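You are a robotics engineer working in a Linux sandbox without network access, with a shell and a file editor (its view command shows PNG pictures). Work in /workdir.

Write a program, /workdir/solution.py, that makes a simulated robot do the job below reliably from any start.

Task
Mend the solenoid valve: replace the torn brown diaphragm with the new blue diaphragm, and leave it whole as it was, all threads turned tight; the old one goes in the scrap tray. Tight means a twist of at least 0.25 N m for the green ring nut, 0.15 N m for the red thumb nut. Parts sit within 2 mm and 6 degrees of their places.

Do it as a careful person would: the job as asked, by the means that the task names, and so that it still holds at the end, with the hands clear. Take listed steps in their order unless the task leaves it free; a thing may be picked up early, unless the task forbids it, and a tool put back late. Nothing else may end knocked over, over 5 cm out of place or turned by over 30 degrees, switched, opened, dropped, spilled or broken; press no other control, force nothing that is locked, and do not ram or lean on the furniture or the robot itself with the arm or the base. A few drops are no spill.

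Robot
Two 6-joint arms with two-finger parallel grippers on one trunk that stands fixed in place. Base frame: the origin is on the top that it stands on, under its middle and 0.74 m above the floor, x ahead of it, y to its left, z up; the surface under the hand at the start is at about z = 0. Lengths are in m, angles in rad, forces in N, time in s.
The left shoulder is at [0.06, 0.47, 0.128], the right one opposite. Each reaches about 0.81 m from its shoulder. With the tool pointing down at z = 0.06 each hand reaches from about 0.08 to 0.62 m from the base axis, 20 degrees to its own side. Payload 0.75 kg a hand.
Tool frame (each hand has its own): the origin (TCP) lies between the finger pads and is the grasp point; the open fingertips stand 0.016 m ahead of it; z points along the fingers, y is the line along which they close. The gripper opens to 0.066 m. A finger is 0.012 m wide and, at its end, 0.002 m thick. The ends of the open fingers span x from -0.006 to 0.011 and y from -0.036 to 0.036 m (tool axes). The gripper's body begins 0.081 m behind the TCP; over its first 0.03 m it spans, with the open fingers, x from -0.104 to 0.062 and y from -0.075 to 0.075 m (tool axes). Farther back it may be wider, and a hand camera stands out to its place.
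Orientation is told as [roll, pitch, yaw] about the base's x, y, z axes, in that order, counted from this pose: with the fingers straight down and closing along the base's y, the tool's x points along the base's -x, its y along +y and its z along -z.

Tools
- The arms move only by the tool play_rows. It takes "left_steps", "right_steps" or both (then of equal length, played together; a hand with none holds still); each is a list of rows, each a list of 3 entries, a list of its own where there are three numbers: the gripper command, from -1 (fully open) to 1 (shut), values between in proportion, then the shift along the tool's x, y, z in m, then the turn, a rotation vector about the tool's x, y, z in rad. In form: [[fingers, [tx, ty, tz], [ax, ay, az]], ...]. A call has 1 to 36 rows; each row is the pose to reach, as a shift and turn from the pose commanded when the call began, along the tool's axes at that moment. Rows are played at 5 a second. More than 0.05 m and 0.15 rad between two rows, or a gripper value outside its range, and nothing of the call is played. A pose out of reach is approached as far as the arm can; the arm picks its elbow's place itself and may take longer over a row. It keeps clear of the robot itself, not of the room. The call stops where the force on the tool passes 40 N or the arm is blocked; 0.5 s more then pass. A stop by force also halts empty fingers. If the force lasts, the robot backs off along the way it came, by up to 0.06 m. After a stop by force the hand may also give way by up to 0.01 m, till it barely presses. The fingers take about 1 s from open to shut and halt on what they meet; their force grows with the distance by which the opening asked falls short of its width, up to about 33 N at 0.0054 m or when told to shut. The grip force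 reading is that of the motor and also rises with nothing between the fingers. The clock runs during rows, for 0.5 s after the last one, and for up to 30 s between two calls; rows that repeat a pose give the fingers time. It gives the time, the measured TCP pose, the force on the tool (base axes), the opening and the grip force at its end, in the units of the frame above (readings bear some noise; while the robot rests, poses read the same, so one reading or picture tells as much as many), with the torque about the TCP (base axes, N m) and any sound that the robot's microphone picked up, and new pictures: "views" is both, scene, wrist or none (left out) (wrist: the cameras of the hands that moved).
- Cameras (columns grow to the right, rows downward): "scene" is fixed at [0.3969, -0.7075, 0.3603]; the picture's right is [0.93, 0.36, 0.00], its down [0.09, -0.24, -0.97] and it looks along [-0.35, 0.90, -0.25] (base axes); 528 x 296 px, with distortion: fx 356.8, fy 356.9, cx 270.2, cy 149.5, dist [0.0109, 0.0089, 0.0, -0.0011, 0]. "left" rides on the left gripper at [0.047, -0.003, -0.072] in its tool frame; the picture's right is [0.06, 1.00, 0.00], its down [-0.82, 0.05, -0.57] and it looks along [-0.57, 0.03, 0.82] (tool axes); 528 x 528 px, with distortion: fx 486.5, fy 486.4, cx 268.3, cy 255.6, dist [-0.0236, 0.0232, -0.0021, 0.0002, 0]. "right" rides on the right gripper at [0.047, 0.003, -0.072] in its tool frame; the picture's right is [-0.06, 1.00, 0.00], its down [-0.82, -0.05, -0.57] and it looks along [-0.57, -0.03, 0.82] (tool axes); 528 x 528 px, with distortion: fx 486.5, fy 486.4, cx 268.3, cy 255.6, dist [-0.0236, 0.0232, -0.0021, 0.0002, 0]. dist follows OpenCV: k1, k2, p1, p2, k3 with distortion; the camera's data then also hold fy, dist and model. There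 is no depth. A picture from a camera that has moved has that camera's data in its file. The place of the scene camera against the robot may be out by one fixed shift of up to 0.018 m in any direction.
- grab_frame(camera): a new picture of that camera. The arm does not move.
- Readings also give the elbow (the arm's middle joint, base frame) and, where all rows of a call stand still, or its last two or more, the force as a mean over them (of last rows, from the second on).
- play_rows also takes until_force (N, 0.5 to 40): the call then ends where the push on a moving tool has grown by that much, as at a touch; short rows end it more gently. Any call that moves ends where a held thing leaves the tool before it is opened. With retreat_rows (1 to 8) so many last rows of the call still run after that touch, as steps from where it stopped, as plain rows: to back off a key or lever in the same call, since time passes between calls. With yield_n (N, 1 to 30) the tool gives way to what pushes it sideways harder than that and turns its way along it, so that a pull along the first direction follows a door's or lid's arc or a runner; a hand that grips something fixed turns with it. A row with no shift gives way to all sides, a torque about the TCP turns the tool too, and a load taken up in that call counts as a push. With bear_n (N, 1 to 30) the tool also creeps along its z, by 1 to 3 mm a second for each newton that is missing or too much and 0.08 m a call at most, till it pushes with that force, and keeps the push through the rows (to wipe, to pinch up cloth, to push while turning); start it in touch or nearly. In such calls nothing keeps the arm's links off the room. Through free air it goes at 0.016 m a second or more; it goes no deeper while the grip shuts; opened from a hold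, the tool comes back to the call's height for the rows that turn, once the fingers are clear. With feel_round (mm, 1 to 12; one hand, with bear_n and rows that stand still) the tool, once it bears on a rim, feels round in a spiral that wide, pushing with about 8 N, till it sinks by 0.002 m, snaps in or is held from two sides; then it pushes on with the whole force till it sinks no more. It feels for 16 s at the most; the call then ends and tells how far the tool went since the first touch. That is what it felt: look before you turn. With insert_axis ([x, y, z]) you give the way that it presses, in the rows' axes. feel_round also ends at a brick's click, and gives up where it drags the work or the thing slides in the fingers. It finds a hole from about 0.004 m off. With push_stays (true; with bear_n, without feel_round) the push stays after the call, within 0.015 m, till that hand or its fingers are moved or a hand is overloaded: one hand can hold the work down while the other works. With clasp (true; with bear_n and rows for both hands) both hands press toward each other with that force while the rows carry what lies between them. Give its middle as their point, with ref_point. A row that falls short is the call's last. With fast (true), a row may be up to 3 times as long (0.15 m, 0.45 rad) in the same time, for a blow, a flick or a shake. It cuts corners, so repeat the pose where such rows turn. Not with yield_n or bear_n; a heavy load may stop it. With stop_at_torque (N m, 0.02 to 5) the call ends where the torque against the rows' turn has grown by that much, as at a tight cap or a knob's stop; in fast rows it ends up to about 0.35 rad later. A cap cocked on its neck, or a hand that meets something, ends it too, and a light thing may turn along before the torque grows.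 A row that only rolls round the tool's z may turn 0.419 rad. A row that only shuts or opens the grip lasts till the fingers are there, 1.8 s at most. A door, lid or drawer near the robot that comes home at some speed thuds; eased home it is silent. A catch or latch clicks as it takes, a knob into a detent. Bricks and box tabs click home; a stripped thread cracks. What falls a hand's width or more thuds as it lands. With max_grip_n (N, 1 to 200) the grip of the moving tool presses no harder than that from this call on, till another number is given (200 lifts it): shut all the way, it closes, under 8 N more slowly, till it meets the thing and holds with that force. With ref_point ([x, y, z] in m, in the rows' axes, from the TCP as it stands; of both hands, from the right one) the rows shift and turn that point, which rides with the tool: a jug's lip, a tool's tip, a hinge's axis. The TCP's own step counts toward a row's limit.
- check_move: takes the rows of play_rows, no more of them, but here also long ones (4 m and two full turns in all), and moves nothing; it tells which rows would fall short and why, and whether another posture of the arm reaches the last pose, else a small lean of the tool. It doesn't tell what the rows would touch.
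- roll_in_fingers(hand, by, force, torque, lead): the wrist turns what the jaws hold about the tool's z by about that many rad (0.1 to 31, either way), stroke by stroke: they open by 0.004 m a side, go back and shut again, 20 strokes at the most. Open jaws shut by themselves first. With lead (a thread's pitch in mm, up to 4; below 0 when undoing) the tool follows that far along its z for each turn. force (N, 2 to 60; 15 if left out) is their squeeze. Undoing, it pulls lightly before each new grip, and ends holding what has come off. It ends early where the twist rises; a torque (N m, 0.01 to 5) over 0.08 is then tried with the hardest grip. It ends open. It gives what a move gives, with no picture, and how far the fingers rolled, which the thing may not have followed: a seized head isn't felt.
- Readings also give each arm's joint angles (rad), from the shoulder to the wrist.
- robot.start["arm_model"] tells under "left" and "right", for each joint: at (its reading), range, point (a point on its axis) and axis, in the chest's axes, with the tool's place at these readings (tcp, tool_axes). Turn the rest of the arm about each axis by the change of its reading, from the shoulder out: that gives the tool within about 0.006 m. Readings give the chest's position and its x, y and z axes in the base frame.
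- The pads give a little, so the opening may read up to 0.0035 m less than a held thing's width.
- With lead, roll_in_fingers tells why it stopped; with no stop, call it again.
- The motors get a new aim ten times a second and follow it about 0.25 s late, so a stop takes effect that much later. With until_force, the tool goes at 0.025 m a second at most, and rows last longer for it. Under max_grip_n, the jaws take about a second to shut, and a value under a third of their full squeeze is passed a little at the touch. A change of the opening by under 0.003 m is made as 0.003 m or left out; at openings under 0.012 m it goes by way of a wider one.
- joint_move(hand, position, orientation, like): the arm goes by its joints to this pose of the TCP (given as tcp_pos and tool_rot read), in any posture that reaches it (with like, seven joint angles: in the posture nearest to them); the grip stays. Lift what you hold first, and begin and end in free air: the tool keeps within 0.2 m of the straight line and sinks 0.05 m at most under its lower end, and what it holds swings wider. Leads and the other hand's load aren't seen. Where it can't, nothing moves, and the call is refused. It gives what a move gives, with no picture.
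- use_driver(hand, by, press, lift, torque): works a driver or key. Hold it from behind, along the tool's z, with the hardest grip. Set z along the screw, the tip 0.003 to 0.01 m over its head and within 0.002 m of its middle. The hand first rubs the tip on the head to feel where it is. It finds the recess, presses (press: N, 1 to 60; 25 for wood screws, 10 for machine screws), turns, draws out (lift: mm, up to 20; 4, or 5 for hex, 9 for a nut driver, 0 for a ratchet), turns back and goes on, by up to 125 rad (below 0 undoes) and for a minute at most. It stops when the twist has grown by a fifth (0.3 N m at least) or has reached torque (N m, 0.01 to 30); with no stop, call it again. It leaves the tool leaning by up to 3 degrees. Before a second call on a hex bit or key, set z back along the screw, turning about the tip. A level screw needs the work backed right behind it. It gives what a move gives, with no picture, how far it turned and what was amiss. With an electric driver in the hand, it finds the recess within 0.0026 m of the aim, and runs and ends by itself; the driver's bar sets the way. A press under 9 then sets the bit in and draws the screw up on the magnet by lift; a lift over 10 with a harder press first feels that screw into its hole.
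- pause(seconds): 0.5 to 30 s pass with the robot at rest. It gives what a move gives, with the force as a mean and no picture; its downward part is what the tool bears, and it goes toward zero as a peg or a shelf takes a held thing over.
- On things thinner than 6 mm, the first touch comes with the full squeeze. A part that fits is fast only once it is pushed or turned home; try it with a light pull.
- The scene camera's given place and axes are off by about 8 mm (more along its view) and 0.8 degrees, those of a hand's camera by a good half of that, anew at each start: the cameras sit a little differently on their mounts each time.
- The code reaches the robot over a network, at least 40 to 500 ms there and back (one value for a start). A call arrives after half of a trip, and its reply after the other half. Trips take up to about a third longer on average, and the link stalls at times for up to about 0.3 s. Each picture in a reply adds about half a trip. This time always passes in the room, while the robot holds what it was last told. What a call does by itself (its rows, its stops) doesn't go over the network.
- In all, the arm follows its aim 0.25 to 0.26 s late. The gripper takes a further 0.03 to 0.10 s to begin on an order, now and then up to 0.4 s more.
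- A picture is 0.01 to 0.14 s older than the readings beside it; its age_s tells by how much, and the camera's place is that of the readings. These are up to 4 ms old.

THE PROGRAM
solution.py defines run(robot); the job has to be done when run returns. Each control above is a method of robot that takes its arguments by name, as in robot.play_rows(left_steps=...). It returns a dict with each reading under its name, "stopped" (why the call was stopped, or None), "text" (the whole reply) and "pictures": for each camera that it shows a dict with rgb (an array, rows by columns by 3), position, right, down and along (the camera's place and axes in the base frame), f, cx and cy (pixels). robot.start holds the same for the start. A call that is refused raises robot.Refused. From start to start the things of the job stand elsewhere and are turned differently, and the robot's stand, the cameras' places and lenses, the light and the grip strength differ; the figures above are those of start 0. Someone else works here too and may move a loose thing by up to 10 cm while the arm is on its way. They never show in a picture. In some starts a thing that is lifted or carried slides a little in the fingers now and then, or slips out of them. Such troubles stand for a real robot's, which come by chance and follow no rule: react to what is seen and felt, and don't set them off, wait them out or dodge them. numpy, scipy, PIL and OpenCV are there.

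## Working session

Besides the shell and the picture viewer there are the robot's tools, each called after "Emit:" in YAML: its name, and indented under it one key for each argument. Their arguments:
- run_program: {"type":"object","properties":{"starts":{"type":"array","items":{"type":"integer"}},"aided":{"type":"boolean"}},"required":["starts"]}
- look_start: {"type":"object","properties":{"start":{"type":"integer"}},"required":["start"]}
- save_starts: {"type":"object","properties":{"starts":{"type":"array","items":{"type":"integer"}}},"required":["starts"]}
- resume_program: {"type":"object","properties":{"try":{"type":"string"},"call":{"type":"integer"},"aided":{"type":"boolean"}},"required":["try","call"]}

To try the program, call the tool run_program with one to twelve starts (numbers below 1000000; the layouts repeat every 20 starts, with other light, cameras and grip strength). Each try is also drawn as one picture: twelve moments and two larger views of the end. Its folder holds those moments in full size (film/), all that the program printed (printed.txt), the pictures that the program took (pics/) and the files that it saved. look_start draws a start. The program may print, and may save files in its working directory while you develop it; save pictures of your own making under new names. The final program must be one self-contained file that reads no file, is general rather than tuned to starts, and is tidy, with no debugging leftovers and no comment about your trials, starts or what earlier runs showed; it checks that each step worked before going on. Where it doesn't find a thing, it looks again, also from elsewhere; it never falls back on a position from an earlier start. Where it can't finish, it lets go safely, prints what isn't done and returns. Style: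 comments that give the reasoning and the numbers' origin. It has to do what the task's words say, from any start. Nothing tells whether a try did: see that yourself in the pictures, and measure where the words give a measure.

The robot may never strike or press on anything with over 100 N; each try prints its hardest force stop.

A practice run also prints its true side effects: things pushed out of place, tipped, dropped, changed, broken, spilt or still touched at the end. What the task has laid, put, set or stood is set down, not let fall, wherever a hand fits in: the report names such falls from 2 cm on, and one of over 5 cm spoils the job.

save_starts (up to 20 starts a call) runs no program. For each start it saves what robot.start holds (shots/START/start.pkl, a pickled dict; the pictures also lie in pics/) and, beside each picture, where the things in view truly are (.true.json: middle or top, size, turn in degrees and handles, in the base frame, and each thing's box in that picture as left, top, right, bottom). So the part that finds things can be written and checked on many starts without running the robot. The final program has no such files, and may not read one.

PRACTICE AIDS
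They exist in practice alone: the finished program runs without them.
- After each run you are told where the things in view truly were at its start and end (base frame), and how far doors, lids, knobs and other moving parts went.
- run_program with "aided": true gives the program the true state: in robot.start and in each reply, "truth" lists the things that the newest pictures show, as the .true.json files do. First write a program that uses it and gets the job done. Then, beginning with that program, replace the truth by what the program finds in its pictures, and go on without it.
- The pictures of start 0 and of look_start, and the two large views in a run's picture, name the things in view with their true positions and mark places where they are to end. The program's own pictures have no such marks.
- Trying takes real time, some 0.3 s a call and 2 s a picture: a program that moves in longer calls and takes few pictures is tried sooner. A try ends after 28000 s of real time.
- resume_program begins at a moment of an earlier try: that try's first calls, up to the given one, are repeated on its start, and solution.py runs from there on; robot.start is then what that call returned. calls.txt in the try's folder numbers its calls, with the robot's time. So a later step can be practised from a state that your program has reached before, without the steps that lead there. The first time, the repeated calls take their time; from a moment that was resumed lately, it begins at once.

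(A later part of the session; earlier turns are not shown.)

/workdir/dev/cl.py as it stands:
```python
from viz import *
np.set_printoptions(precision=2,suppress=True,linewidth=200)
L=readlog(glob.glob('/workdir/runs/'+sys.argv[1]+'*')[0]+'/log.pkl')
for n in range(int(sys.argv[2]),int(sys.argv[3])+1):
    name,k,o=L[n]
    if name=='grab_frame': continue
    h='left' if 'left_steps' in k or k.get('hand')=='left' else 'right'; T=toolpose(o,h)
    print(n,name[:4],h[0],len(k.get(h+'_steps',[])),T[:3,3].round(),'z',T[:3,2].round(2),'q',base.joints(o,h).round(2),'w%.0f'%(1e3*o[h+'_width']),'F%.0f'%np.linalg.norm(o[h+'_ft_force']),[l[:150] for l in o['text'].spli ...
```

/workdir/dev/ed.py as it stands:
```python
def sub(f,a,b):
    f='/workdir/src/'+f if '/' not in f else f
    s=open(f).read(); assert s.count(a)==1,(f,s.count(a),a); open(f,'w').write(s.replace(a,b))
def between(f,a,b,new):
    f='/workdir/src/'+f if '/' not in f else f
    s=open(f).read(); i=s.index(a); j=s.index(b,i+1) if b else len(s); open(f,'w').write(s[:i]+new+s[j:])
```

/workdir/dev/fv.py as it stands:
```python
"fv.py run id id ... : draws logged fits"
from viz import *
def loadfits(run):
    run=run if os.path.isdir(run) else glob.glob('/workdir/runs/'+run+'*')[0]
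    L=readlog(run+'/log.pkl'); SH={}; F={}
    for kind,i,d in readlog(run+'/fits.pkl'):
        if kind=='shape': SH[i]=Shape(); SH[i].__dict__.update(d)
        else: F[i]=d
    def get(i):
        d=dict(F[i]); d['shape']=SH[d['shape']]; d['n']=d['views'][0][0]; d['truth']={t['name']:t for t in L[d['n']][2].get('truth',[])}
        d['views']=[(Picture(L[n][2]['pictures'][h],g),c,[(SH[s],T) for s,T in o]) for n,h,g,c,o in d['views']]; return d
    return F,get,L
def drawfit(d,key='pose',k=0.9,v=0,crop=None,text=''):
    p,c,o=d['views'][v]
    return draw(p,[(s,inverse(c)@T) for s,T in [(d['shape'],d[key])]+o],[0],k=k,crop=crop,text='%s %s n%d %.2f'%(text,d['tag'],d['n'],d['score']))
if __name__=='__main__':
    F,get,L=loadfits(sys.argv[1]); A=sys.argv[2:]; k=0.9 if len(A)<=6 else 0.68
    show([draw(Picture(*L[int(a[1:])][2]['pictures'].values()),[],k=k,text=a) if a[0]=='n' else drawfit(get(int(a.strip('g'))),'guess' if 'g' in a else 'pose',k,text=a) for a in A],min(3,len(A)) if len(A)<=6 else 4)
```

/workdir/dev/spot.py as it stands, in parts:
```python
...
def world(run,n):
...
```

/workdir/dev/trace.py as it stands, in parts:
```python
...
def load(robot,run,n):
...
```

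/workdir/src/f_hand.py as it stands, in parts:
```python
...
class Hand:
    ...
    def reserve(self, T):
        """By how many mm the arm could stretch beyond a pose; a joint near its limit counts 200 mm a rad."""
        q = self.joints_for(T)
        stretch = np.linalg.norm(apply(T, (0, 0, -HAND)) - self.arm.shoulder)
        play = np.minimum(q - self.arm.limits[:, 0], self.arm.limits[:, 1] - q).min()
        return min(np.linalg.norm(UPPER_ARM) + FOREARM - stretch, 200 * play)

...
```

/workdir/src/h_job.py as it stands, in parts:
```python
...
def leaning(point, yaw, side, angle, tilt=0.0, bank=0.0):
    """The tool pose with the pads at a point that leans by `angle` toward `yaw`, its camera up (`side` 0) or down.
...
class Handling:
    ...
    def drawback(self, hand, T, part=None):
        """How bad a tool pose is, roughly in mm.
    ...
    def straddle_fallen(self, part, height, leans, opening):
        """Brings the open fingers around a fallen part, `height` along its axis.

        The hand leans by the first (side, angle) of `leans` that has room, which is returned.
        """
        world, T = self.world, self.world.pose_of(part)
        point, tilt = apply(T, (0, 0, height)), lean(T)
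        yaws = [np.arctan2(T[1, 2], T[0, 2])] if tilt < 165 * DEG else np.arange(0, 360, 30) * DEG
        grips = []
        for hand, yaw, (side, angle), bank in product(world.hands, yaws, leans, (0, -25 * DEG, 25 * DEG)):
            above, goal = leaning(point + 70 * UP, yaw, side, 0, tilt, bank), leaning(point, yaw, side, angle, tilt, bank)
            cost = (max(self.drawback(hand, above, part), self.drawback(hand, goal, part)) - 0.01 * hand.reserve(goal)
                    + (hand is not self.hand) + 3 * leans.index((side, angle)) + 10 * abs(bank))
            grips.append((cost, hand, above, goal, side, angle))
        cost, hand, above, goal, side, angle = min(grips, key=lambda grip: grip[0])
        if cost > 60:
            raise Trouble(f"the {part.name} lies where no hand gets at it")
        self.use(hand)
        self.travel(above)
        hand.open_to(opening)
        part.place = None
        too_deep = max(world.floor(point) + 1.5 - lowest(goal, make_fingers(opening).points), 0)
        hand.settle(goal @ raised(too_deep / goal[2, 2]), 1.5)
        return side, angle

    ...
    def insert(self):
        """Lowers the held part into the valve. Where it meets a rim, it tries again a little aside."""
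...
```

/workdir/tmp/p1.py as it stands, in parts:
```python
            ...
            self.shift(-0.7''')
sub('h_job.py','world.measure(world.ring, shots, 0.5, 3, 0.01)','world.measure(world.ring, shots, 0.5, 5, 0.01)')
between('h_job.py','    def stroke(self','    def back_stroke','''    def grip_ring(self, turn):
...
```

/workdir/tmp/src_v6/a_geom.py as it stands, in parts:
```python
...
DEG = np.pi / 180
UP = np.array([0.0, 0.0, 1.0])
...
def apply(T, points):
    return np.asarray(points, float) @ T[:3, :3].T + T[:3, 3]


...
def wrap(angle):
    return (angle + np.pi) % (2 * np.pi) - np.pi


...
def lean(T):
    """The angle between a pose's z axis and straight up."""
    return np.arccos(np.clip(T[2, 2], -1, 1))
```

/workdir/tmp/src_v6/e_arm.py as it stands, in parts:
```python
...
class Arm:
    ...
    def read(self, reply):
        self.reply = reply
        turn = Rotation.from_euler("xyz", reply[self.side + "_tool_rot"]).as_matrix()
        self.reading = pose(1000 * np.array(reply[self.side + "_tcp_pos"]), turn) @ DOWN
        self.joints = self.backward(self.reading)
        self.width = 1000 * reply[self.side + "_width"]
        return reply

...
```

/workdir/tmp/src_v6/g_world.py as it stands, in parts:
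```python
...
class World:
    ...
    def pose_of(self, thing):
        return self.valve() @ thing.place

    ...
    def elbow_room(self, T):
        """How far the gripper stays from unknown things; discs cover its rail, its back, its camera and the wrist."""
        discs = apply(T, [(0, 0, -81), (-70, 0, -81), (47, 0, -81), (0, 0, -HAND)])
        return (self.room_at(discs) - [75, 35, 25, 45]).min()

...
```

View /workdir/tmp/a.png

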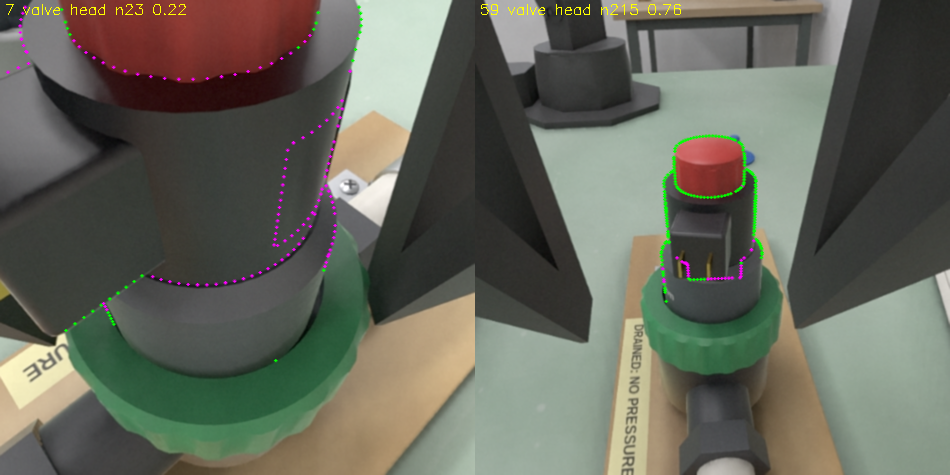

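```bash
cd /workdir && for r in 062_start165 062_start166; do grep "tip_up\|found\|PRINT" runs/$r/trace.txt | cut -c1-140 | head -14; done; cat dev/gf.py; python3 dev/fv.py 062_start165 n158 n180
```

```text
PRINT {'head': [(2, 0.5, -6.876285707387748)], np.str_('spring'): [(1, 0.3, 7.292046060495558)]}
PRINT drop spring
PRINT Trouble: the spring slipped out of the fingers
159  found spring 166.1 316.8 9.0 yaw -12 lean 90.0 TRUE 174 315 foot 0 yaw -102 tilt 90
159 == tip_up spring t 249.5 left cpu 32
181  found spring 78.6 229.6 9.0 yaw 78 lean 90.0 TRUE 79 238 foot 0 yaw 169 tilt 90
181 == tip_up spring t 289.9 left cpu 34
203  found spring 80.3 228.7 9.0 yaw 78 lean 90.0 TRUE 81 236 foot 0 yaw -11 tilt 90
203 == tip_up spring t 335.3 left cpu 35
225  found spring 78.9 228.0 9.0 yaw 78 lean 90.0 TRUE 80 236 foot 0 yaw 170 tilt 90
225 == tip_up spring t 381.4 left cpu 37
PRINT Trouble: the spring does not stay standing
250  found spring 78.9 227.2 9.0 yaw 77 lean 90.0 TRUE 80 234 foot 0 yaw -11 tilt 90
250 == tip_up spring t 430.8 left cpu 39
PRINT {'head': [(2, 0.5, -4.330256069947662)], np.str_('spring'): [(2, 0.3, -6.945354977929148)]}
PRINT Trouble: the white backing plate does not sit right
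PRINT drop spring
PRINT Trouble: the spring slipped out of the fingers
389  found spring 248.1 -41.1 9.0 yaw -117 lean 90.0 TRUE 244 -49 foot 0 yaw 152 tilt 90
393 == tip_up spring t 547.6 right cpu 32
416  found spring 268.5 -147.5 9.0 yaw 139 lean 90.0 TRUE 263 -142 foot -4 yaw -130 tilt 90
416 == tip_up spring t 586.5 right cpu 34
438  found spring 267.8 -145.0 9.0 yaw 140 lean 90.0 TRUE 261 -138 foot -4 yaw 50 tilt 90
438 == tip_up spring t 629.0 right cpu 35
460  found spring 268.9 -144.8 9.0 yaw 139 lean 90.0 TRUE 263 -138 foot -4 yaw -131 tilt 90
460 == tip_up spring t 671.2 right cpu 37
PRINT Trouble: the spring does not stay standing
485  found spring 268.2 -145.2 9.0 yaw 140 lean 90.0 TRUE 262 -139 foot -4 yaw 49 tilt 90
from viz import *
L=readlog(glob.glob('/workdir/runs/'+sys.argv[1]+'*')[0]+'/log.pkl'); print(*[n for n in range(int(sys.argv[2]),len(L)) if L[n][0]=='grab_frame'][:int(sys.argv[3])])Traceback (most recent call last):
  File "/workdir/dev/fv.py", line 18, in <module>
    show([draw(Picture(*L[int(a[1:])][2]['pictures'].values()),[],k=k,text=a) if a[0]=='n' else drawfit(get(int(a.strip('g'))),'guess' if 'g' in a else 'pose',k,text=a) for a in A],min(3,len(A)) if len(A)<=6 else 4)
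               ~~~~~~~^^^^^^^^^^^^^^^^^^^^^^^^^^^^^^^^^^^^^^^^
TypeError: Picture.__init__() missing 1 required positional argument: 'data'
```

```bash
cd /workdir && cat > tmp/c1.py <<'E'
import os,sys,glob
os.chdir('/workdir/tmp')
exec(''.join(open(f).read() for f in sorted(glob.glob('/workdir/src/*.py')))+open('/workdir/dev/trace.py').read())
print=_print
class R: pass
for run,n in (('062_start165',159),('062_start165',181),('062_start166',393),('062_start166',416)):
    J=load(R(),'/workdir/runs/'+run,n); W=J.world; part=W.spring
    T=W.pose_of(part); point,tilt=apply(T,(0,0,part.heart)),lean(T); print(run,n,point,'valve',W.state[:3])
    y0=np.arctan2(T[1,2],T[0,2])
    for hand,yaw in product(W.hands,(y0,y0+np.pi)):
        for side,angle in [(0,38*DEG),(1,48*DEG),(0,0),(1,0)]:
            out=[]
            for bank in (0,-25*DEG,25*DEG):
                above, goal = leaning(point + 70 * UP, yaw, side, 0, tilt, bank), leaning(point, yaw, side, angle, tilt, bank)
                out.append('%4.0f/%4.0f (room %3.0f res %3.0f)'%(J.drawback(hand,above,part),J.drawback(hand,goal,part),W.elbow_room(goal),hand.reserve(goal)))
            if hand is J.hand: print(' ',hand.side,'%4.0f'%(wrap(yaw)/DEG),side,'%2.0f'%(angle/DEG),*out)
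E
python3 tmp/c1.py; python3 dev/cl.py 062_start165 181 200 | cut -c1-170
```

```text
062_start165 159 [174.51 319.23   9.  ] valve [300.69 155.57  -1.56]
  left  -11 0 38    0/  33 (room  60 res  89)    8/  18 (room  44 res  72)    0/  78 (room  70 res 114)
  left  -11 1 48    0/   3 (room  37 res  24)  429/   3 (room  42 res  34)    0/  48 (room  45 res 113)
  left  -11 0  0    0/   0 (room  16 res  24)    8/ 287 (room  -3 res  -8)    0/   0 (room  39 res  63)
  left  -11 1  0    0/   0 (room   6 res  22)  429/ 332 (room -24 res -11)    0/   0 (room  36 res  61)
  left  169 0 38    0/ 522 (room -26 res -30)    0/  69 (room   3 res  13)  429/ 997 (room -47 res -75)
  left  169 1 48    0/ 566 (room -28 res -34)    0/ 153 (room  -4 res   5)    8/ 990 (room -50 res -74)
  left  169 0  0    0/   0 (room   6 res  22)    0/   0 (room  36 res  61)  429/ 332 (room -24 res -11)
  left  169 1  0    0/   0 (room  16 res  24)    0/   0 (room  39 res  63)    8/ 287 (room  -3 res  -8)
062_start165 181 [ 79.15 242.37   9.  ] valve [299.64 155.98  -1.56]
  left   79 0 38    0/ 616 (room -38 res -38)    0/ 774 (room -45 res -53)    0/ 303 (room  -8 res  -9)
  left   79 1 48    0/ 789 (room -45 res -54)    0/1279 (room -45 res -103)    0/ 456 (room  -5 res -25)
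  left   79 0  0    0/   0 (room  25 res  33)    0/   0 (room   5 res  39)    0/   3 (room  41 res  70)
  left   79 1  0    0/   0 (room  57 res  51)    0/   0 (room   5 res  42)    0/   3 (room  68 res  72)
  left -101 0 38    0/   0 (room  28 res 135)    0/   6 (room  52 res 140)    0/  30 (room -30 res 129)
  left -101 1 48    0/ 218 (room  21 res  -0)    0/   0 (room  45 res  84)    0/  36 (room -20 res  46)
  left -101 0  0    0/   0 (room  57 res  51)    0/   3 (room  68 res  72)    0/   0 (room   5 res  42)
  left -101 1  0    0/   0 (room  25 res  33)    0/   3 (room  41 res  70)    0/   0 (room   5 res  39)
062_start166 393 [242.24 -49.38   9.  ] valve [97.87 -1.29  1.58]
  right -116 0 38  239/ 261 (room 132 res  -4)    0/   9 (room 135 res  69)    0/  48 (room  92 res  86)
  right -116 1 48    0/1582 (room 128 res -137)    0/ 356 (room 145 res -15)    0/  42 (room 101 res  43)
  right -116 0  0  239/ 283 (room 142 res  -4)    0/   3 (room  90 res  46)    0/  54 (room  95 res  75)
  right -116 1  0    0/  33 (room 140 res 137)    0/   0 (room  90 res 130)    0/  66 (room  95 res 125)
  right   64 0 38    0/  61 (room 110 res  18)    0/ 244 (room 140 res   4)    0/  41 (room  53 res  16)
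  right   64 1 48  239/ 819 (room 100 res -56)    0/ 910 (room 140 res -61)    0/ 786 (room  50 res -56)
  right   64 0  0    0/  33 (room 140 res 137)    0/  66 (room  95 res 125)    0/   0 (room  90 res 130)
  right   64 1  0  239/ 283 (room 142 res  -4)    0/  54 (room  95 res  75)    0/   3 (room  90 res  46)
062_start166 416 [ 260.98 -140.91    9.  ] valve [98.11 -1.38  1.58]
  right  140 0 38    0/  45 (room  99 res 141)    0/  78 (room  73 res 141)    0/  54 (room 129 res 102)
  right  140 1 48    0/  24 (room  76 res 116)    0/ 166 (room  49 res   6)    0/  39 (room 115 res  94)
  right  140 0  0    0/   0 (room 120 res 167)    0/   0 (room 137 res  50)    0/   0 (room  95 res 125)
  right  140 1  0    0/   0 (room 105 res 166)    0/   0 (room 130 res  49)    0/   0 (room  80 res 126)
  right  -40 0 38    0/   0 (room  50 res 160)    0/   0 (room   5 res 120)    0/   0 (room  80 res 106)
  right  -40 1 48    0/   0 (room  35 res 145)    0/   5 (room  -5 res 114)    0/   2 (room  70 res  20)
  right  -40 0  0    0/   0 (room 105 res 166)    0/   0 (room  80 res 126)    0/   0 (room 130 res  49)
  right  -40 1  0    0/   0 (room 120 res 167)    0/   0 (room  95 res 125)    0/   0 (room 137 res  50)
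182 play l 29 [ 71. 237.  90.] z [-0.04 -0.02 -1.  ] q [ 1.49 -0.31  2.38  0.05  1.06  2.87] w66 F8 []
183 play l 2 [ 71. 237.  89.] z [-0.04 -0.02 -1.  ] q [ 1.49 -0.31  2.38  0.05  1.05  2.87] w38 F7 []
184 play l 9 [ 72. 239.  36.] z [-0.04 -0.03 -1.  ] q [ 1.48 -0.19  2.48  0.05  0.83  2.86] w38 F7 []
185 play l 3 [ 74. 239.  26.] z [-0.03 -0.02 -1.  ] q [ 1.48 -0.16  2.5   0.05  0.78  2.87] w38 F8 []
186 play l 2 [ 73. 239.  23.] z [-0.03 -0.02 -1.  ] q [ 1.48 -0.15  2.5   0.05  0.77  2.87] w38 F8 []
187 play l 2 [ 74. 239.  18.] z [-0.03 -0.02 -1.  ] q [ 1.48 -0.13  2.51  0.05  0.75  2.87] w38 F8 []
188 play l 2 [ 74. 240.  18.] z [-0.03 -0.02 -1.  ] q [ 1.48 -0.13  2.51  0.05  0.75  2.88] w16 F8 []
189 play l 13 [ 71. 240.  96.] z [-0.04 -0.02 -1.  ] q [ 1.49 -0.33  2.37  0.05  1.08  2.87] w16 F10 []
190 play l 32 [ 72. 233.  71.] z [-0.04 -0.03 -1.  ] q [ 1.49 -0.26  2.4   0.05  0.97 -0.25] w16 F8 []
191 play l 7 [ 72. 232.  35.] z [-0.03 -0.02 -1.  ] q [ 1.49 -0.16  2.46  0.05  0.82 -0.26] w16 F8 []
192 play l 3 [ 74. 233.  26.] z [-0.03 -0.03 -1.  ] q [ 1.48 -0.14  2.48  0.05  0.79 -0.26] w16 F8 []
193 play l 2 [ 74. 233.  22.] z [-0.03 -0.03 -1.  ] q [ 1.48 -0.13  2.48  0.05  0.76 -0.26] w16 F8 []
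194 play l 2 [ 74. 233.  18.] z [-0.03 -0.03 -1.  ] q [ 1.48 -0.12  2.49  0.05  0.75 -0.26] w16 F11 []
195 play l 1 [ 74. 233.  18.] z [-0.03 -0.03 -1.  ] q [ 1.48 -0.12  2.49  0.05  0.75 -0.26] w16 F4 []
196 play l 2 [ 74. 234.  17.] z [-0.03 -0.02 -1.  ] q [ 1.49 -0.12  2.49  0.04  0.75 -0.25] w32 F3 []
197 play l 7 [ 71. 233.  62.] z [-0.04 -0.02 -1.  ] q [ 1.49 -0.23  2.42  0.05  0.95 -0.25] w32 F11 []
198 play l 2 [ 72. 232.  62.] z [-0.04 -0.02 -1.  ] q [ 1.49 -0.23  2.41  0.04  0.95 -0.25] w66 F10 []
199 play l 5 [ 71. 233.  99.] z [-0.04 -0.02 -1.  ] q [ 1.49 -0.31  2.34  0.05  1.09 -0.25] w66 F11 []
200 play l 10 [ 15. 320. 213.] z [-0.13  0.14 -0.98] q [ 1.67 -0.6   2.17  0.15  1.7   0.61] w66 F9 []
```

```bash
cd /workdir && cat > tmp/p2.py <<'E'
import sys; sys.path.insert(0,'/workdir/dev')
from ed import *
sub('h_job.py','''        yaws = [np.arctan2(T[1, 2], T[0, 2])] if tilt < 165 * DEG else np.arange(0, 360, 30) * DEG
''','''        # Either end of the spring may become its top, and what lies upside down can be tipped any way.
        ways = 2 if part is world.spring else 12 if tilt > 165 * DEG else 1
        yaws = np.arctan2(T[1, 2], T[0, 2]) + np.arange(ways) * 2 * np.pi / ways
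''')
sub('h_job.py','3 * leans.index((side, angle))','6 * leans.index((side, angle))')
E
python3 tmp/p2.py; grep "==" runs/062_start165/trace.txt | head -12;  grep "==" runs/062_start166/trace.txt | sed -n 22,40p; ./mk 062_start165 181 3 4
```

```text
25 == undo_ring t 33.4 right cpu 25
113 == park valve head t 181.8 left cpu 29
113 == pick valve head t 181.8 left cpu 29
123 == set_down [190. 155.   0.] t 196.4 left cpu 30
134 == park spring t 210.9 left cpu 30
134 == pick spring t 210.9 left cpu 30
144 == set_down [190. 245.   0.] t 226.0 left cpu 31
151 == park spring t 236.9 left cpu 31
151 == find spring t 236.9 left cpu 31
159 == tip_up spring t 249.5 left cpu 32
177 == find spring t 284.3 left cpu 33
181 == tip_up spring t 289.9 left cpu 34
302 == pick white backing plate t 417.1 right cpu 27
312 == set_down [ 210. -140.    0.] t 433.5 right cpu 27
327 == pick white backing plate t 454.2 right cpu 29
342 == insert t 476.1 right cpu 29
363 == fit_in spring t 504.3 right cpu 31
363 == pick spring t 504.3 right cpu 31
378 == insert t 525.8 right cpu 31
385 == fit_in spring t 536.5 right cpu 31
385 == find spring t 536.5 right cpu 31
393 == tip_up spring t 547.6 right cpu 32
412 == find spring t 581.2 right cpu 33
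416 == tip_up spring t 586.5 right cpu 34
434 == find spring t 621.3 right cpu 34
438 == tip_up spring t 629.0 right cpu 35
456 == find spring t 663.5 right cpu 36
460 == tip_up spring t 671.2 right cpu 37
481 == fit_in spring t 710.2 right cpu 38
481 == find spring t 710.2 right cpu 38
489 == tip_up spring t 724.0 right cpu 39
try=runs/062_start165 call=181
```

Emit:
resume_program:
  try: "runs/062_start165"
  call: 181
  aided: true

```text
start 165: the program ran to its end; ended at 366 s after 45 calls; force stops 0; side effects: none; picture: runs/065_start165/film.png
truly, at the start (base frame, m): new blue diaphragm middle [0.14, 0.049, 0.013], turned -165.0 degrees; grey valve bonnet middle [0.3, 0.15, 0.097], turned -90.0 degrees; solenoid coil middle [0.3, 0.141, 0.11], turned -90.0 degrees; green ring nut middle [0.3, 0.15, 0.065], turned -90.0 degrees; red thumb nut middle [0.3, 0.15, 0.13], turned -90.0 degrees; scrap tray top [0.241, -0.085, 0.004], turned -75.0 degrees; leaflet middle [0.487, 0.041, 0.133], turned -91.0 degrees
truly, at the end (base frame, m): new blue diaphragm middle [0.14, 0.049, 0.013], turned -165.0 degrees; valve spring middle [0.186, 0.239, 0.01], turned 109.0 degrees; grey valve bonnet middle [0.188, 0.15, 0.036], turned -90.0 degrees; solenoid coil middle [0.188, 0.14, 0.049], turned -90.0 degrees; green ring nut middle [0.189, 0.151, 0.009], turned 61.0 degrees; red thumb nut middle [0.188, 0.15, 0.069], turned -90.0 degrees; scrap tray top [0.241, -0.085, 0.004], turned -75.0 degrees; scrap tray middle [0.241, -0.085, 0.018], turned -75.0 degrees; leaflet middle [0.487, 0.041, 0.133], turned -91.0 degrees
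```

```bash
cd /workdir && N=30 ./tv 065 | cut -c1-150; ./mk 062_start166 393 8 9
```

```text
0 == park spring t 0 left
0 == tip_up spring t 0 left
24  found spring 79.6 235.4 0.0 yaw -68 lean 0.0 
27  measure spring True #3 0.89/109 81.1 235.8 -1.3 yaw -68 lean 0.4 
34 == set_down [185. 245.   0.] t 350.4 left
40  press True [ 0.2 -0.9 -1.2] [-0.9, 0.6, 18.2] TRUE 186 239 foot 0 yaw 109 tilt 180
45  measure spring True #7 0.94/125 186.9 238.6 -1.6 yaw -68 lean 0.5 TRUE 186 239 foot 0 yaw 109 tilt 180
END 45 365.4
try=runs/062_start166 call=393
```

Emit:
resume_program:
  try: "runs/062_start166"
  call: 393
  aided: true

```text
start 166: the program ran to its end; ended at 736 s after 124 calls; force stops 0; side effects: none; picture: runs/066_start166/film.png
truly, at the start (base frame, m): new blue diaphragm middle [0.231, -0.167, 0.013], turned 92.0 degrees; grey valve bonnet middle [0.1, 0.0, 0.097], turned 90.0 degrees; solenoid coil middle [0.1, 0.009, 0.11], turned 90.0 degrees; green ring nut middle [0.1, 0.0, 0.065], turned 90.0 degrees; red thumb nut middle [0.1, 0.0, 0.13], turned 90.0 degrees; scrap tray top [0.092, 0.25, 0.004], turned 106.0 degrees; scrap tray middle [0.092, 0.25, 0.018], turned 106.0 degrees
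truly, at the end (base frame, m): new blue diaphragm middle [0.1, 0.0, 0.071], turned 50.0 degrees; white backing plate middle [0.1, 0.001, 0.068], turned 87.0 degrees; valve spring middle [0.101, 0.0, 0.084], turned 22.0 degrees; grey valve bonnet middle [0.21, -0.004, 0.036], turned 90.0 degrees; solenoid coil middle [0.21, 0.005, 0.049], turned 90.0 degrees; green ring nut middle [0.211, -0.004, 0.009], turned -119.0 degrees; red thumb nut middle [0.21, -0.004, 0.069], turned 90.0 degrees; torn brown diaphragm middle [0.091, 0.249, 0.017], turned 45.0 degrees; scrap tray top [0.092, 0.249, 0.004], turned 106.0 degrees; scrap tray middle [0.092, 0.249, 0.018], turned 106.0 degrees; leaflet middle [-0.186, -0.066, 0.133], turned 88.0 degrees
```

```bash
cd /workdir && N=30 ./tv 066 | cut -c1-150
```

```text
0 == fit_in spring t 0 right
0 == tip_up spring t 0 right
PRINT Trouble: out of reach
12 == set_down [210. -95.   0.] t 573.9 right
17  press True [0.5 0.2 1.6] [1.2, -0.3, 10.3] TRUE 208 -97 foot -2 yaw -33 tilt 55
22 == fit_in spring t 591.4 right
26  found spring 220.7 -88.1 9.0 yaw -137 lean 90.0 TRUE 215 -95 foot -4 yaw -48 tilt 90
30  measure white backing plate True #6 0.90/210 99.1 0.6 61.0 yaw 91 lean 1.0 TRUE 99 0 foot 61 yaw 88 tilt 0
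30 == tip_up spring t 602.9 right
59  found spring 257.9 -136.4 0.0 yaw 122 lean 0.0 TRUE 258 -137 foot 0 yaw 67 tilt 0
62  measure spring True #9 0.77/117 259.0 -137.0 0.9 yaw 122 lean 0.5 TRUE 258 -137 foot 0 yaw 67 tilt 0
116  press True [-0.3 -0.3 -1.3] [0.8, 2.0, 8.4] TRUE 100 0 foot 74 yaw 22 tilt 1
124  measure spring True #20 0.88/120 100.7 -0.1 74.5 yaw 77 lean 0.7 TRUE 101 0 foot 74 yaw 22 tilt 0
END 124 736.2
```

```bash
cd /workdir && python3 dev/cl.py 066 6 13 | cut -c1-260; grep TEXT runs/066*/trace.txt | cut -c1-400 | head -3; cat dev/margins.py; python3 dev/fv.py 062_start172 97
```

```text
6 play r 3 [249. -67.  32.] z [-0.02  0.72 -0.7 ] q [0.93 0.26 2.2  1.55 0.46 1.82] w38 F6 []
7 play r 2 [250. -67.  28.] z [-0.02  0.71 -0.7 ] q [0.93 0.27 2.2  1.57 0.46 1.79] w38 F5 []
8 play r 2 [251. -66.  25.] z [-0.01  0.72 -0.7 ] q [0.93 0.28 2.2  1.6  0.45 1.77] w38 F8 []
9 play r 2 [250. -66.  23.] z [-0.02  0.71 -0.7 ] q [0.93 0.28 2.2  1.61 0.45 1.77] w16 F5 []
10 play r 14 [246. -70.  72.] z [-0.03  0.42 -0.91] q [1.02 0.19 1.94 0.39 0.69 3.05] w16 F14 ['right hand out of reach, approached as far as the arm can: row 10 (row 10: joint 6 at its end (1 is at the shoulder); short by 0.006 m and 0.105 rad)']
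11 join r 0 [246. -71.  72.] z [-0.03  0.42 -0.91] q [1.02 0.19 1.94 0.39 0.69 3.05] w16 F5 []
12 play r 9 [245. -70. 131.] z [-0.04  0.42 -0.91] q [1.02 0.1  1.84 0.33 0.87 3.03] w16 F10 []
13 play r 30 [ 212. -103.   67.] z [-0.04 -0.01 -1.  ] q [1.16 0.26 1.78 0.04 1.13 0.43] w16 F7 []
TEXT 10 ['right hand out of reach, approached as far as the arm can: row 10 (row 10: joint 6 at its end (1 is at the shoulder); short by 0.006 m and 0.105 rad)']
import re,glob,sys,numpy as np
R={}
for f in sorted(sum((glob.glob('/workdir/runs/%s*/trace.txt'%a) for a in sys.argv[1:]),[])):
    step=sub=''
    for l in open(f):
        m=re.match(r'\d+ == (\w+) ?(.*?) t \d',l)
        if m:
            sub=m[1]
            if m[1] in('undo_ring','park','scrap','fit_in','do_up_ring','do_up_thumb_nut'): step=m[1]+' '+m[2].split(' ')[-1]
        if 'PRINT drop' in l: break
        m=re.match(r'(\d+)  measure (.*) (True|False) #(\d+) ([\d.]+)/(\d+)',l)
        if m: R.setdefault((step,sub,m[2]),[]).append((float(m[5]),f[14:17]+'_'+f.split('start')[1][:3]+'#'+m[4]))
        m=re.match(r'(\d+)  regard #(\d+) ([\d.]+)/(\d+)',l)
        if m: R.setdefault((step,sub,'regard'),[]).append((float(m[3]),f[14:17]+'_'+f.split('start')[1][:3]+'#'+m[2]))
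for k,v in R.items():
    v.sort(); print('%-58s n=%3d med %.2f low:'%(' | '.join(k),len(v),v[len(v)//2][0]),' '.join('%.2f(%s)'%x for x in v[:2]),' '.join('%.2f'%x[0] for x in v[2:6]))
```

View /workdir/tmp/a.png

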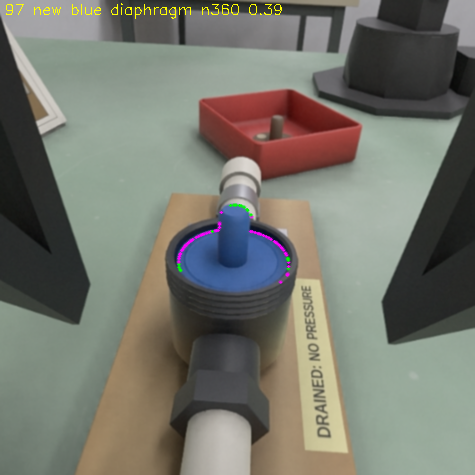

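```bash
cd /workdir && cat src/a_geom.py src/b_shape.py src/c_search.py; python3 dev/margins.py 039 055 060 | cut -c1-150
```

```text
from itertools import product

import cv2
import numpy as np
from scipy.ndimage import binary_dilation, binary_fill_holes, gaussian_filter1d, maximum_filter1d, uniform_filter
from scipy.spatial import ConvexHull
from scipy.spatial.transform import Rotation

# ----------------------------------------------------------------------------
# Poses. All lengths are in mm (metres appear only in calls to the robot), all
# angles in rad; a pose is a 4 x 4 matrix.
# ----------------------------------------------------------------------------

DEG = np.pi / 180
UP = np.array([0.0, 0.0, 1.0])


def pose(at=(0, 0, 0), turn=(0, 0, 0)):
    """A pose from a position and a rotation vector (or matrix)."""
    out = np.eye(4)
    out[:3, :3] = turn if np.ndim(turn) == 2 else cv2.Rodrigues(np.array(turn, float))[0]
    out[:3, 3] = at
    return out


def raised(height):
    return pose((0, 0, height))


def spun(angle):
    return pose(turn=(0, 0, angle))


def pitched(angle):
    return pose(turn=(0, angle, 0))


def inverse(T):
    return np.linalg.inv(T)


def apply(T, points):
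    return np.asarray(points, float) @ T[:3, :3].T + T[:3, 3]


def lowest(T, points):
    return apply(T, points)[:, 2].min()


def rotvec(R):
    return Rotation.from_matrix(R[:3, :3]).as_rotvec()


def to_vector(T):
    return np.r_[T[:3, 3], rotvec(T)]


def from_vector(v):
    return pose(v[:3], v[3:])


def blend(a, b, share):
    """The pose that lies this share of the straight way from `a` to `b`."""
    return pose(share * (b - a)[:3, 3]) @ a @ pose(turn=share * rotvec(inverse(a) @ b))


def unit(v):
    return v / (np.linalg.norm(v, axis=-1, keepdims=True) + 1e-12)


def wrap(angle):
    return (angle + np.pi) % (2 * np.pi) - np.pi


def heading(T):
    """The direction of a pose's x axis, seen from above."""
    return np.arctan2(T[1, 0], T[0, 0])


def apart(a, b):
    """The distance between two poses, seen from above."""
    return np.linalg.norm(a[:2, 3] - b[:2, 3])


def lean(T):
    """The angle between a pose's z axis and straight up."""
    return np.arccos(np.clip(T[2, 2], -1, 1))


# ----------------------------------------------------------------------------
# Shapes: turned bodies and convex blocks, with a small ray caster. It tells
# which edges a camera can see, and which colours lie on their two sides.
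# ----------------------------------------------------------------------------

# Typical RGB values in a hand camera whose colour cast has been taken out.
COLOURS = dict(table=(132, 150, 134), wood=(142, 117, 84), rim=(98, 82, 56), paper=(176, 172, 127),
               white=(185, 182, 172), steel=(125, 125, 124), black=(44, 43, 42), grey=(70, 75, 78),
               green=(42, 95, 56), red=(150, 48, 44), yellow=(175, 148, 35), blue=(42, 73, 138),
               brown=(95, 72, 52), finger=(36, 37, 35), wire=(135, 134, 134), matte=(105, 104, 104))
STUFF = {name: i for i, name in enumerate(COLOURS)}
PALETTE = np.array(list(COLOURS.values()), float)


class Shape:
    """A rigid thing. Its edges are kept as points with tangents, `gap` mm apart."""

    def __init__(self, gap=1.2):
        self.gap = gap
        self.lathes, self.blocks = [], []
        self.points, self.tangents = np.zeros((0, 3)), np.zeros((0, 3))

    def steps(self, length):
        n = int(length / self.gap + 1.37)
        return (np.arange(n) + 0.5) / n

    def edge(self, points, tangents):
        self.points = np.vstack([self.points, points])
        self.tangents = np.vstack([self.tangents, np.broadcast_to(tangents, points.shape)])

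    def line(self, a, b):
        a, b = np.array(a, float), np.array(b, float)
        self.edge(a + self.steps(np.linalg.norm(b - a))[:, None] * (b - a), unit(b - a))
        return self

    def lathe(self, stuff, profile, frame=np.eye(4), arc=np.pi, edges=True):
        """Adds a profile of (radius, height) turned about z, by `arc` to either side of x."""
        profile = np.array(profile, float)
        self.lathes.append((STUFF[stuff], np.c_[profile[:-1], profile[1:]], frame, arc, edges))
        for r, z in profile[profile[:, 0] > 0] if edges else ():
            a = (2 * self.steps(2 * arc * r) - 1) * arc
            ring = np.c_[r * np.cos(a), r * np.sin(a), np.full(len(a), z)]
            self.edge(apply(frame, ring), np.c_[-np.sin(a), np.cos(a), 0 * a] @ frame[:3, :3].T)
        for a in (-arc, arc) if arc < np.pi else ():
            self.line(*apply(frame, [(r * np.cos(a), r * np.sin(a), z) for r, z in profile[[0, -1]]]))
        return self

    def block(self, stuff, face, other_face, edges=True):
        """Adds the convex body between two polygons whose corners match."""
        planes = np.unique(ConvexHull(np.vstack([face, other_face])).equations.round(6), axis=0)
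        self.blocks.append((STUFF[stuff], planes))
        for i in range(len(face)) if edges else ():
            self.line(face[i - 1], face[i]).line(other_face[i - 1], other_face[i]).line(face[i], other_face[i])
        return self

    def box(self, stuff, xs, ys, zs, edges=True):
        corners = [(xs[0], ys[0]), (xs[1], ys[0]), (xs[1], ys[1]), (xs[0], ys[1])]
        return self.block(stuff, *[[(x, y, z) for x, y in corners] for z in zs], edges)

    def outline(self, eye):
        """All edge points, with the lines where the sight from `eye` grazes a turned face."""
        points, tangents = [self.points], [self.tangents]
        for _, cones, frame, arc, edges in self.lathes:
            x, y, z = apply(inverse(frame), eye)
            for r0, z0, r1, z1 in cones[abs(cones[:, 3] - cones[:, 1]) > 0.9] if edges else ():
                cosine = (r0 + (r1 - r0) * (z - z0) / (z1 - z0)) / (np.hypot(x, y) + 1e-9)
                for sign in (-1, 1) if abs(cosine) < 1 else ():
                    a = wrap(np.arctan2(y, x) + sign * np.arccos(cosine))
                    if abs(a) <= arc:
                        p, q = apply(frame, [(r * np.cos(a), r * np.sin(a), h) for r, h in ((r0, z0), (r1, z1))])
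                        points.append(p + self.steps(np.linalg.norm(q - p))[:, None] * (q - p))
                        tangents.append(np.broadcast_to(unit(q - p), points[-1].shape))
        return np.vstack(points), np.vstack(tangents)

    def hits(self, eye, rays):
        """For each piece: its stuff, and for each ray the multiple of it that first meets the piece."""
        for stuff, planes in self.blocks:
            slope = rays @ planes[:, :3].T + 1e-12
            t = -(planes[:, :3] @ eye + planes[:, 3]) / slope
            enter, leave = np.where(slope < 0, t, -np.inf).max(1), np.where(slope > 0, t, np.inf).min(1)
            yield stuff, np.where((enter < leave) & (enter > 0), enter, np.inf)
        for stuff, cones, frame, arc, _ in self.lathes:
            o, d = apply(inverse(frame), eye), rays @ inverse(frame)[:3, :3].T
            flat, cross = d[:, 0] ** 2 + d[:, 1] ** 2, d[:, :2] @ o[:2]
            near = o[:2] @ o[:2] - cross ** 2 / (flat + 1e-12) < cones[:, [0, 2]].max() ** 2
            d, flat, cross = d[near], flat[near, None], cross[near, None]
            r0, z0, r1, z1 = cones.T
            level = abs(z1 - z0) < 0.05
            taper = (r1 - r0) / np.where(level, 1, z1 - z0)
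            radius, growth = r0 + taper * (o[2] - z0), taper * d[:, 2:]
            a, b, c = flat - growth ** 2, cross - radius * growth, o[:2] @ o[:2] - radius ** 2
            with np.errstate(all="ignore"):
                root = np.sqrt(b * b - a * c)
                t = np.where(level, (z0 - o[2]) / d[:, 2:], np.stack([(-b - root) / a, (-b + root) / a]))
                x, y, z = (o[i] + t * d[:, i:i + 1] for i in range(3))
                r = np.hypot(x, y)
                along = np.where(level, (r - r0) / (r1 - r0), (z - z0) / (z1 - z0))
                good = (t > 0) & (along >= 0) & (along <= 1) & (x >= r * np.cos(arc))
            first = np.full(len(rays), np.inf)
            first[near] = np.where(good, t, np.inf).min((0, 2))
            yield stuff, first


def cast(scene, rays):
    """Depth and stuff along camera rays; `scene` lists (shape, pose in the camera's frame)."""
    depth, seen = np.full(len(rays), np.inf), np.full(len(rays), STUFF["table"])
    for shape, T in scene:
        for stuff, t in shape.hits(inverse(T)[:3, 3], rays @ T[:3, :3]):
            seen[t < depth] = stuff
            depth = np.minimum(depth, t)
    return depth, seen


def joined(pieces):
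    """One shape from several (shape, pose)."""
    whole = Shape()
    for shape, T in pieces:
        whole.lathes += [(stuff, cones, T @ frame, arc, edges) for stuff, cones, frame, arc, edges in shape.lathes]
        whole.blocks += [(stuff, planes @ inverse(T)) for stuff, planes in shape.blocks]
        whole.edge(apply(T, shape.points), shape.tangents @ T[:3, :3].T)
    return whole


# ----------------------------------------------------------------------------
# Finding a thing anywhere in a picture
# ----------------------------------------------------------------------------

def likeness(tones, stuff):
    """How well tones suit a stuff, from 0 to 1. Shade changes the brightness much, and strong colours a little."""
    ideal = tone(PALETTE[stuff])
    leeway = 0.08 + 0.3 * np.linalg.norm(ideal[..., 1:], axis=-1) * (stuff != STUFF["table"])
    off = tones - ideal
    return np.exp(-0.5 * ((off[..., 0] / 0.5) ** 2 + (off[..., 1] ** 2 + off[..., 2] ** 2) / leeway ** 2))


class Canvas:
    """Every third pixel of a view, with the depth and the stuff that the known things would show there."""

    def __init__(self, view):
        self.view = view
        picture, self.camera, others = view
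        self.tones = tone(cv2.blur(picture.rgb, (3, 3))[1::3, 1::3])
        self.rays = picture.rays(np.stack(np.meshgrid(*(np.arange(1, n, 3) for n in picture.size)), -1))
        found = cast([(shape, inverse(self.camera) @ T) for shape, T in others], self.rays.reshape(-1, 3))
        self.depth, self.stuff = (values.reshape(self.rays.shape[:2]) for values in found)
        self.explained = likeness(self.tones, self.stuff)

    def ignore(self, stuff):
        """Lets all of one colour count as something known that stands in front."""
        picture = self.view[0]
        mask = grown(likeness(tone(picture.rgb), stuff) > 0.3, 2)
        picture.usable &= ~mask
        self.depth[mask[1::3, 1::3]], self.explained[mask[1::3, 1::3]] = 0, 1

    def ground(self, rays, height=0.0):
        """Where rays meet a level plane."""
        rays = rays @ self.camera[:3, :3].T
        return self.camera[:3, 3] + rays * (height - self.camera[2, 3]) / np.minimum(rays[..., 2:], -0.01)

    def gain(self, shape, T):
        """How much better the picture is explained with a shape in it: the sum and the mean over its pixels."""
        T = inverse(self.camera) @ T
        points = apply(T, shape.points)
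        points = points / np.maximum(points[:, 2:], 1.0)
        near = ((self.rays >= points.min(0) - 0.02) & (self.rays <= points.max(0) + 0.02)).all(-1)
        depth, stuff = cast([(shape, T)], self.rays[near])
        covered = depth < self.depth[near]
        gain = (likeness(self.tones[near], stuff) - self.explained[near])[covered]
        # A real thing has the table or known things around it; the leaflet's pictures of the parts have not.
        if len(gain) < 10 or covered.all() or self.explained[near][~covered].mean() < 0.3:
            return 0.0, 0.0
        return gain.sum(), gain.mean()

    def search(self, thing, floor=lambda point: 0.0, turns=(np.eye(4),), sway=0.03):
        """The best fit of a thing at rest, or None.

        `floor(point)` is the height it would lie on. It is turned about the upright from one of `turns`,
        give or take `sway`.
        """
        unexplained = (likeness(self.tones, thing.colour) > self.explained + 0.3) & (self.stuff != STUFF["finger"])
        rays = [self.rays[patch].mean(0) for patch in patches(unexplained)[:6]]
        best, merit = None, 0.0
        for turn in turns:
            turn = turn @ raised(-thing.heart)
            low = lowest(turn, thing.shape.points)
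            hearts = [self.ground(ray, floor(self.ground(ray, -low)) - low) for ray in rays]
            poses = [pose(heart, (0, 0, yaw * DEG)) @ turn for heart in hearts for yaw in range(0, 360, 15)]
            guesses = [(*self.gain(thing.shape, T), T) for T in poses]
            for _, _, T in sorted((g for g in guesses if g[1] > 0.05), key=lambda g: -g[0] * g[1])[:3]:
                fit = fit_shape(thing.shape, T, level_spread(T, 3 + thing.radius / 15, 4, sway, 0.12), [self.view],
                                (30, 12, 4))
                total, mean = self.gain(thing.shape, fit.pose)
                if fit.good(0.6, 30) and mean > 0.3 and fit.score * total > merit:
                    best, merit = fit, fit.score * total
        return best

    def search_spring(self, floor):
        """The pose of the spring, or None.

        Its shiny wire may be anything from black to white, so it is sought as a lone, rough patch without
        colour on coloured ground. On its side it shows straight stripes across its axis, upright curved ones.
        """
        down, right = np.gradient(tone(self.view[0].rgb)[..., 0])
        stripes = (right + 1j * down) ** 2
        rough, stripes = (uniform_filter(values, 3)[1::3, 1::3] for values in (abs(stripes), stripes))
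        coloured = np.linalg.norm(tone(PALETTE)[:, 1:], axis=1)[self.stuff] > 0.18
        grey = (np.linalg.norm(self.tones[..., 1:] - [0.03, -0.02], axis=-1) < 0.15) & ~grown(~coloured, 2)
        best, merit = None, 0.45
        for patch in patches(grown(~grown(~binary_fill_holes(grown(grey, 1)), 2), 1)):
            ray, grain = self.rays[patch].mean(0), stripes[patch].mean() / rough[patch].mean()
            height = floor(self.ground(ray, 9)) + 9
            middle = self.ground(ray, height)
            # An even patch is 3.5 standard deviations wide. The spring measures 17.5 by 19 mm; of a lying one
            # only the middle half is dense enough to look grey.
            sides = 3.5 * np.sqrt(abs(np.linalg.eigvalsh(np.cov(self.rays[patch].T[:2]))))
            narrow, wide = sides * apply(inverse(self.camera), middle)[2]
            alone = self.explained[grown(patch, 6) & ~grown(patch, 2)].mean()
            if narrow > 6 and 12 < wide < 27 and rough[patch].mean() > 0.08 ** 2 and abs(grain) < 0.95 and alone > merit:
                angle = np.angle(grain) / 2
                x, y, _ = self.ground(ray + 0.01 * np.array([np.cos(angle), np.sin(angle), 0]), height) - middle
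                tilt = np.pi / 2 if abs(grain) > 0.5 else 0
                best, merit = pose(middle, (0, 0, np.arctan2(y, x))) @ pitched(tilt) @ raised(-9), alone
        return best


def grown(mask, cells):
    return binary_dilation(mask, np.ones((2 * cells + 1,) * 2))


def patches(mask):
    """The connected patches of a mask, the largest first, without specks."""
    mask = cv2.blur(mask.astype(np.float32), (3, 3)) > 0.5
    labels = cv2.connectedComponents(mask.astype(np.uint8))[1]
    sizes = np.bincount(labels[mask])
    return [labels == i for i in np.argsort(-sizes) if sizes[i] >= 10]


def level_spread(T, across, up, tilt, yaw):
    """The covariance, in a pose's own frame, of errors that are given in the base frame."""
    turn = np.kron(np.eye(2), T[:3, :3])
    return turn.T @ np.diag(np.square([across, across, up, tilt, tilt, yaw])) @ turn


undo_ring  | undo_ring | green ring nut                    n=438 med 0.60 low: 0.40(039_128#30) 0.41(039_128#18) 0.45 0.45 0.45 0.46
undo_ring  | undo_ring | valve head                        n=404 med 0.60 low: 0.42(060_157#15) 0.43(055_148#16) 0.44 0.45 0.46 0.46
park head | pick | valve head                              n= 34 med 0.83 low: 0.79(055_144#48) 0.80(055_127#47) 0.81 0.81 0.81 0.81
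park head | set_down | regard                              n= 34 med 0.75 low: 0.47(055_144#57) 0.65(055_142#48) 0.65 0.68 0.68 0.68
park head | set_down | valve head                          n= 33 med 0.85 low: 0.71(060_155#51) 0.72(055_127#51) 0.76 0.77 0.78 0.78
park spring | pick | spring                                n= 37 med 0.98 low: 0.67(060_155#117) 0.73(055_146#52) 0.78 0.79 0.79 0.80
park spring | set_down | regard                            n= 35 med 0.89 low: 0.66(055_127#55) 0.69(039_127#52) 0.78 0.78 0.80 0.81
park spring | set_down | spring                            n= 35 med 0.93 low: 0.47(055_149#55) 0.50(055_146#54) 0.60 0.63 0.64 0.66
park plate | pick | white backing plate                    n= 33 med 0.99 low: 0.98(060_155#57) 0.99(039_120#58) 0.99 0.99 0.99 0.99
park plate | set_down | regard                             n= 33 med 0.84 low: 0.78(060_155#58) 0.78(060_160#57) 0.80 0.80 0.81 0.81
park plate | set_down | white backing plate                n= 33 med 0.92 low: 0.85(055_146#58) 0.88(060_156#60) 0.89 0.89 0.89 0.90
scrap  | pick | torn brown diaphragm                       n= 48 med 1.00 low: 0.00(039_130#66) 0.61(055_146#60) 0.72 0.73 0.79 0.84
scrap  | pick | scrap tray                                 n= 33 med 0.91 low: 0.74(039_127#62) 0.80(060_152#79) 0.81 0.83 0.83 0.83
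scrap  | set_down | regard                                 n= 47 med 0.87 low: 0.75(039_125#67) 0.76(055_145#67) 0.82 0.83 0.83 0.83
scrap  | set_down | scrap tray                             n= 33 med 0.88 low: 0.71(060_155#81) 0.72(055_141#69) 0.75 0.79 0.84 0.85
scrap  | set_down | torn brown diaphragm                   n= 33 med 0.97 low: 0.88(055_145#76) 0.89(055_127#69) 0.91 0.92 0.93 0.93
fit_in diaphragm | pick | new blue diaphragm               n= 38 med 1.00 low: 0.00(055_127#70) 0.00(060_154#92) 0.60 0.98 0.99 0.99
fit_in diaphragm | insert | regard                         n= 76 med 0.89 low: 0.76(055_146#68) 0.80(055_149#74) 0.80 0.82 0.83 0.83
fit_in diaphragm | insert | new blue diaphragm             n= 34 med 0.75 low: 0.42(055_151#75) 0.49(055_151#84) 0.53 0.60 0.61 0.61
fit_in plate | pick | white backing plate                  n= 34 med 0.92 low: 0.00(039_138#82) 0.84(055_146#74) 0.87 0.89 0.89 0.89
fit_in plate | insert | regard                             n= 74 med 0.97 low: 0.77(060_160#92) 0.78(060_155#94) 0.79 0.84 0.84 0.84
fit_in plate | insert | white backing plate                n= 33 med 0.91 low: 0.73(055_108#92) 0.76(055_151#93) 0.77 0.77 0.85 0.86
fit_in spring | pick | spring                              n= 40 med 0.93 low: 0.00(039_120#88) 0.00(039_124#97) 0.00 0.52 0.56 0.58
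fit_in spring | insert | regard                            n= 80 med 0.91 low: 0.69(039_127#86) 0.70(055_145#98) 0.75 0.77 0.78 0.80
fit_in spring | insert | spring                            n= 34 med 0.93 low: 0.69(055_146#91) 0.73(060_155#109) 0.75 0.82 0.84 0.85
fit_in head | pick | valve head                            n= 36 med 0.85 low: 0.75(055_127#102) 0.75(060_155#126) 0.76 0.76 0.76 0.79
fit_in head | insert | regard                              n= 71 med 0.74 low: 0.60(055_148#110) 0.61(055_148#106) 0.61 0.62 0.62 0.63
fit_in head | insert | valve head                          n= 33 med 0.90 low: 0.69(039_128#111) 0.72(055_141#106) 0.79 0.82 0.83 0.83
do_up_ring  | do_up_ring | green ring nut                  n=396 med 0.58 low: 0.40(039_122#136) 0.40(039_126#110) 0.41 0.41 0.42 0.42
do_up_ring  | do_up_ring | valve head                      n=363 med 0.75 low: 0.27(039_127#139) 0.28(039_127#118) 0.28 0.29 0.29 0.29
do_up_thumb_nut  | do_up_thumb_nut | valve head            n= 33 med 0.92 low: 0.76(039_128#151) 0.77(055_141#146) 0.78 0.82 0.83 0.83
fit_in head | set_down | regard                            n=  2 med 0.84 low: 0.81(039_121#99) 0.84(060_159#122) 
fit_in diaphragm | set_down | regard                       n=  2 med 0.86 low: 0.84(060_149#85) 0.86(055_149#71) 
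fit_in spring | fit_in | white backing plate               n=  1 med 0.91 low: 0.91(055_149#91) 
fit_in spring | find | white backing plate                 n=  2 med 0.94 low: 0.94(055_149#127) 0.94(055_149#215) 
park spring | set_down | white backing plate               n=  2 med 0.93 low: 0.89(060_155#116) 0.93(060_154#129) 
park spring | insert | regard                              n=  4 med 0.94 low: 0.85(060_154#132) 0.93(060_155#119) 0.94 0.98
park spring | insert | spring                              n=  2 med 0.92 low: 0.85(060_155#124) 0.92(060_154#137) 
fit_in head | fit_in | spring                              n=  1 med 0.97 low: 0.97(060_159#125) 
```

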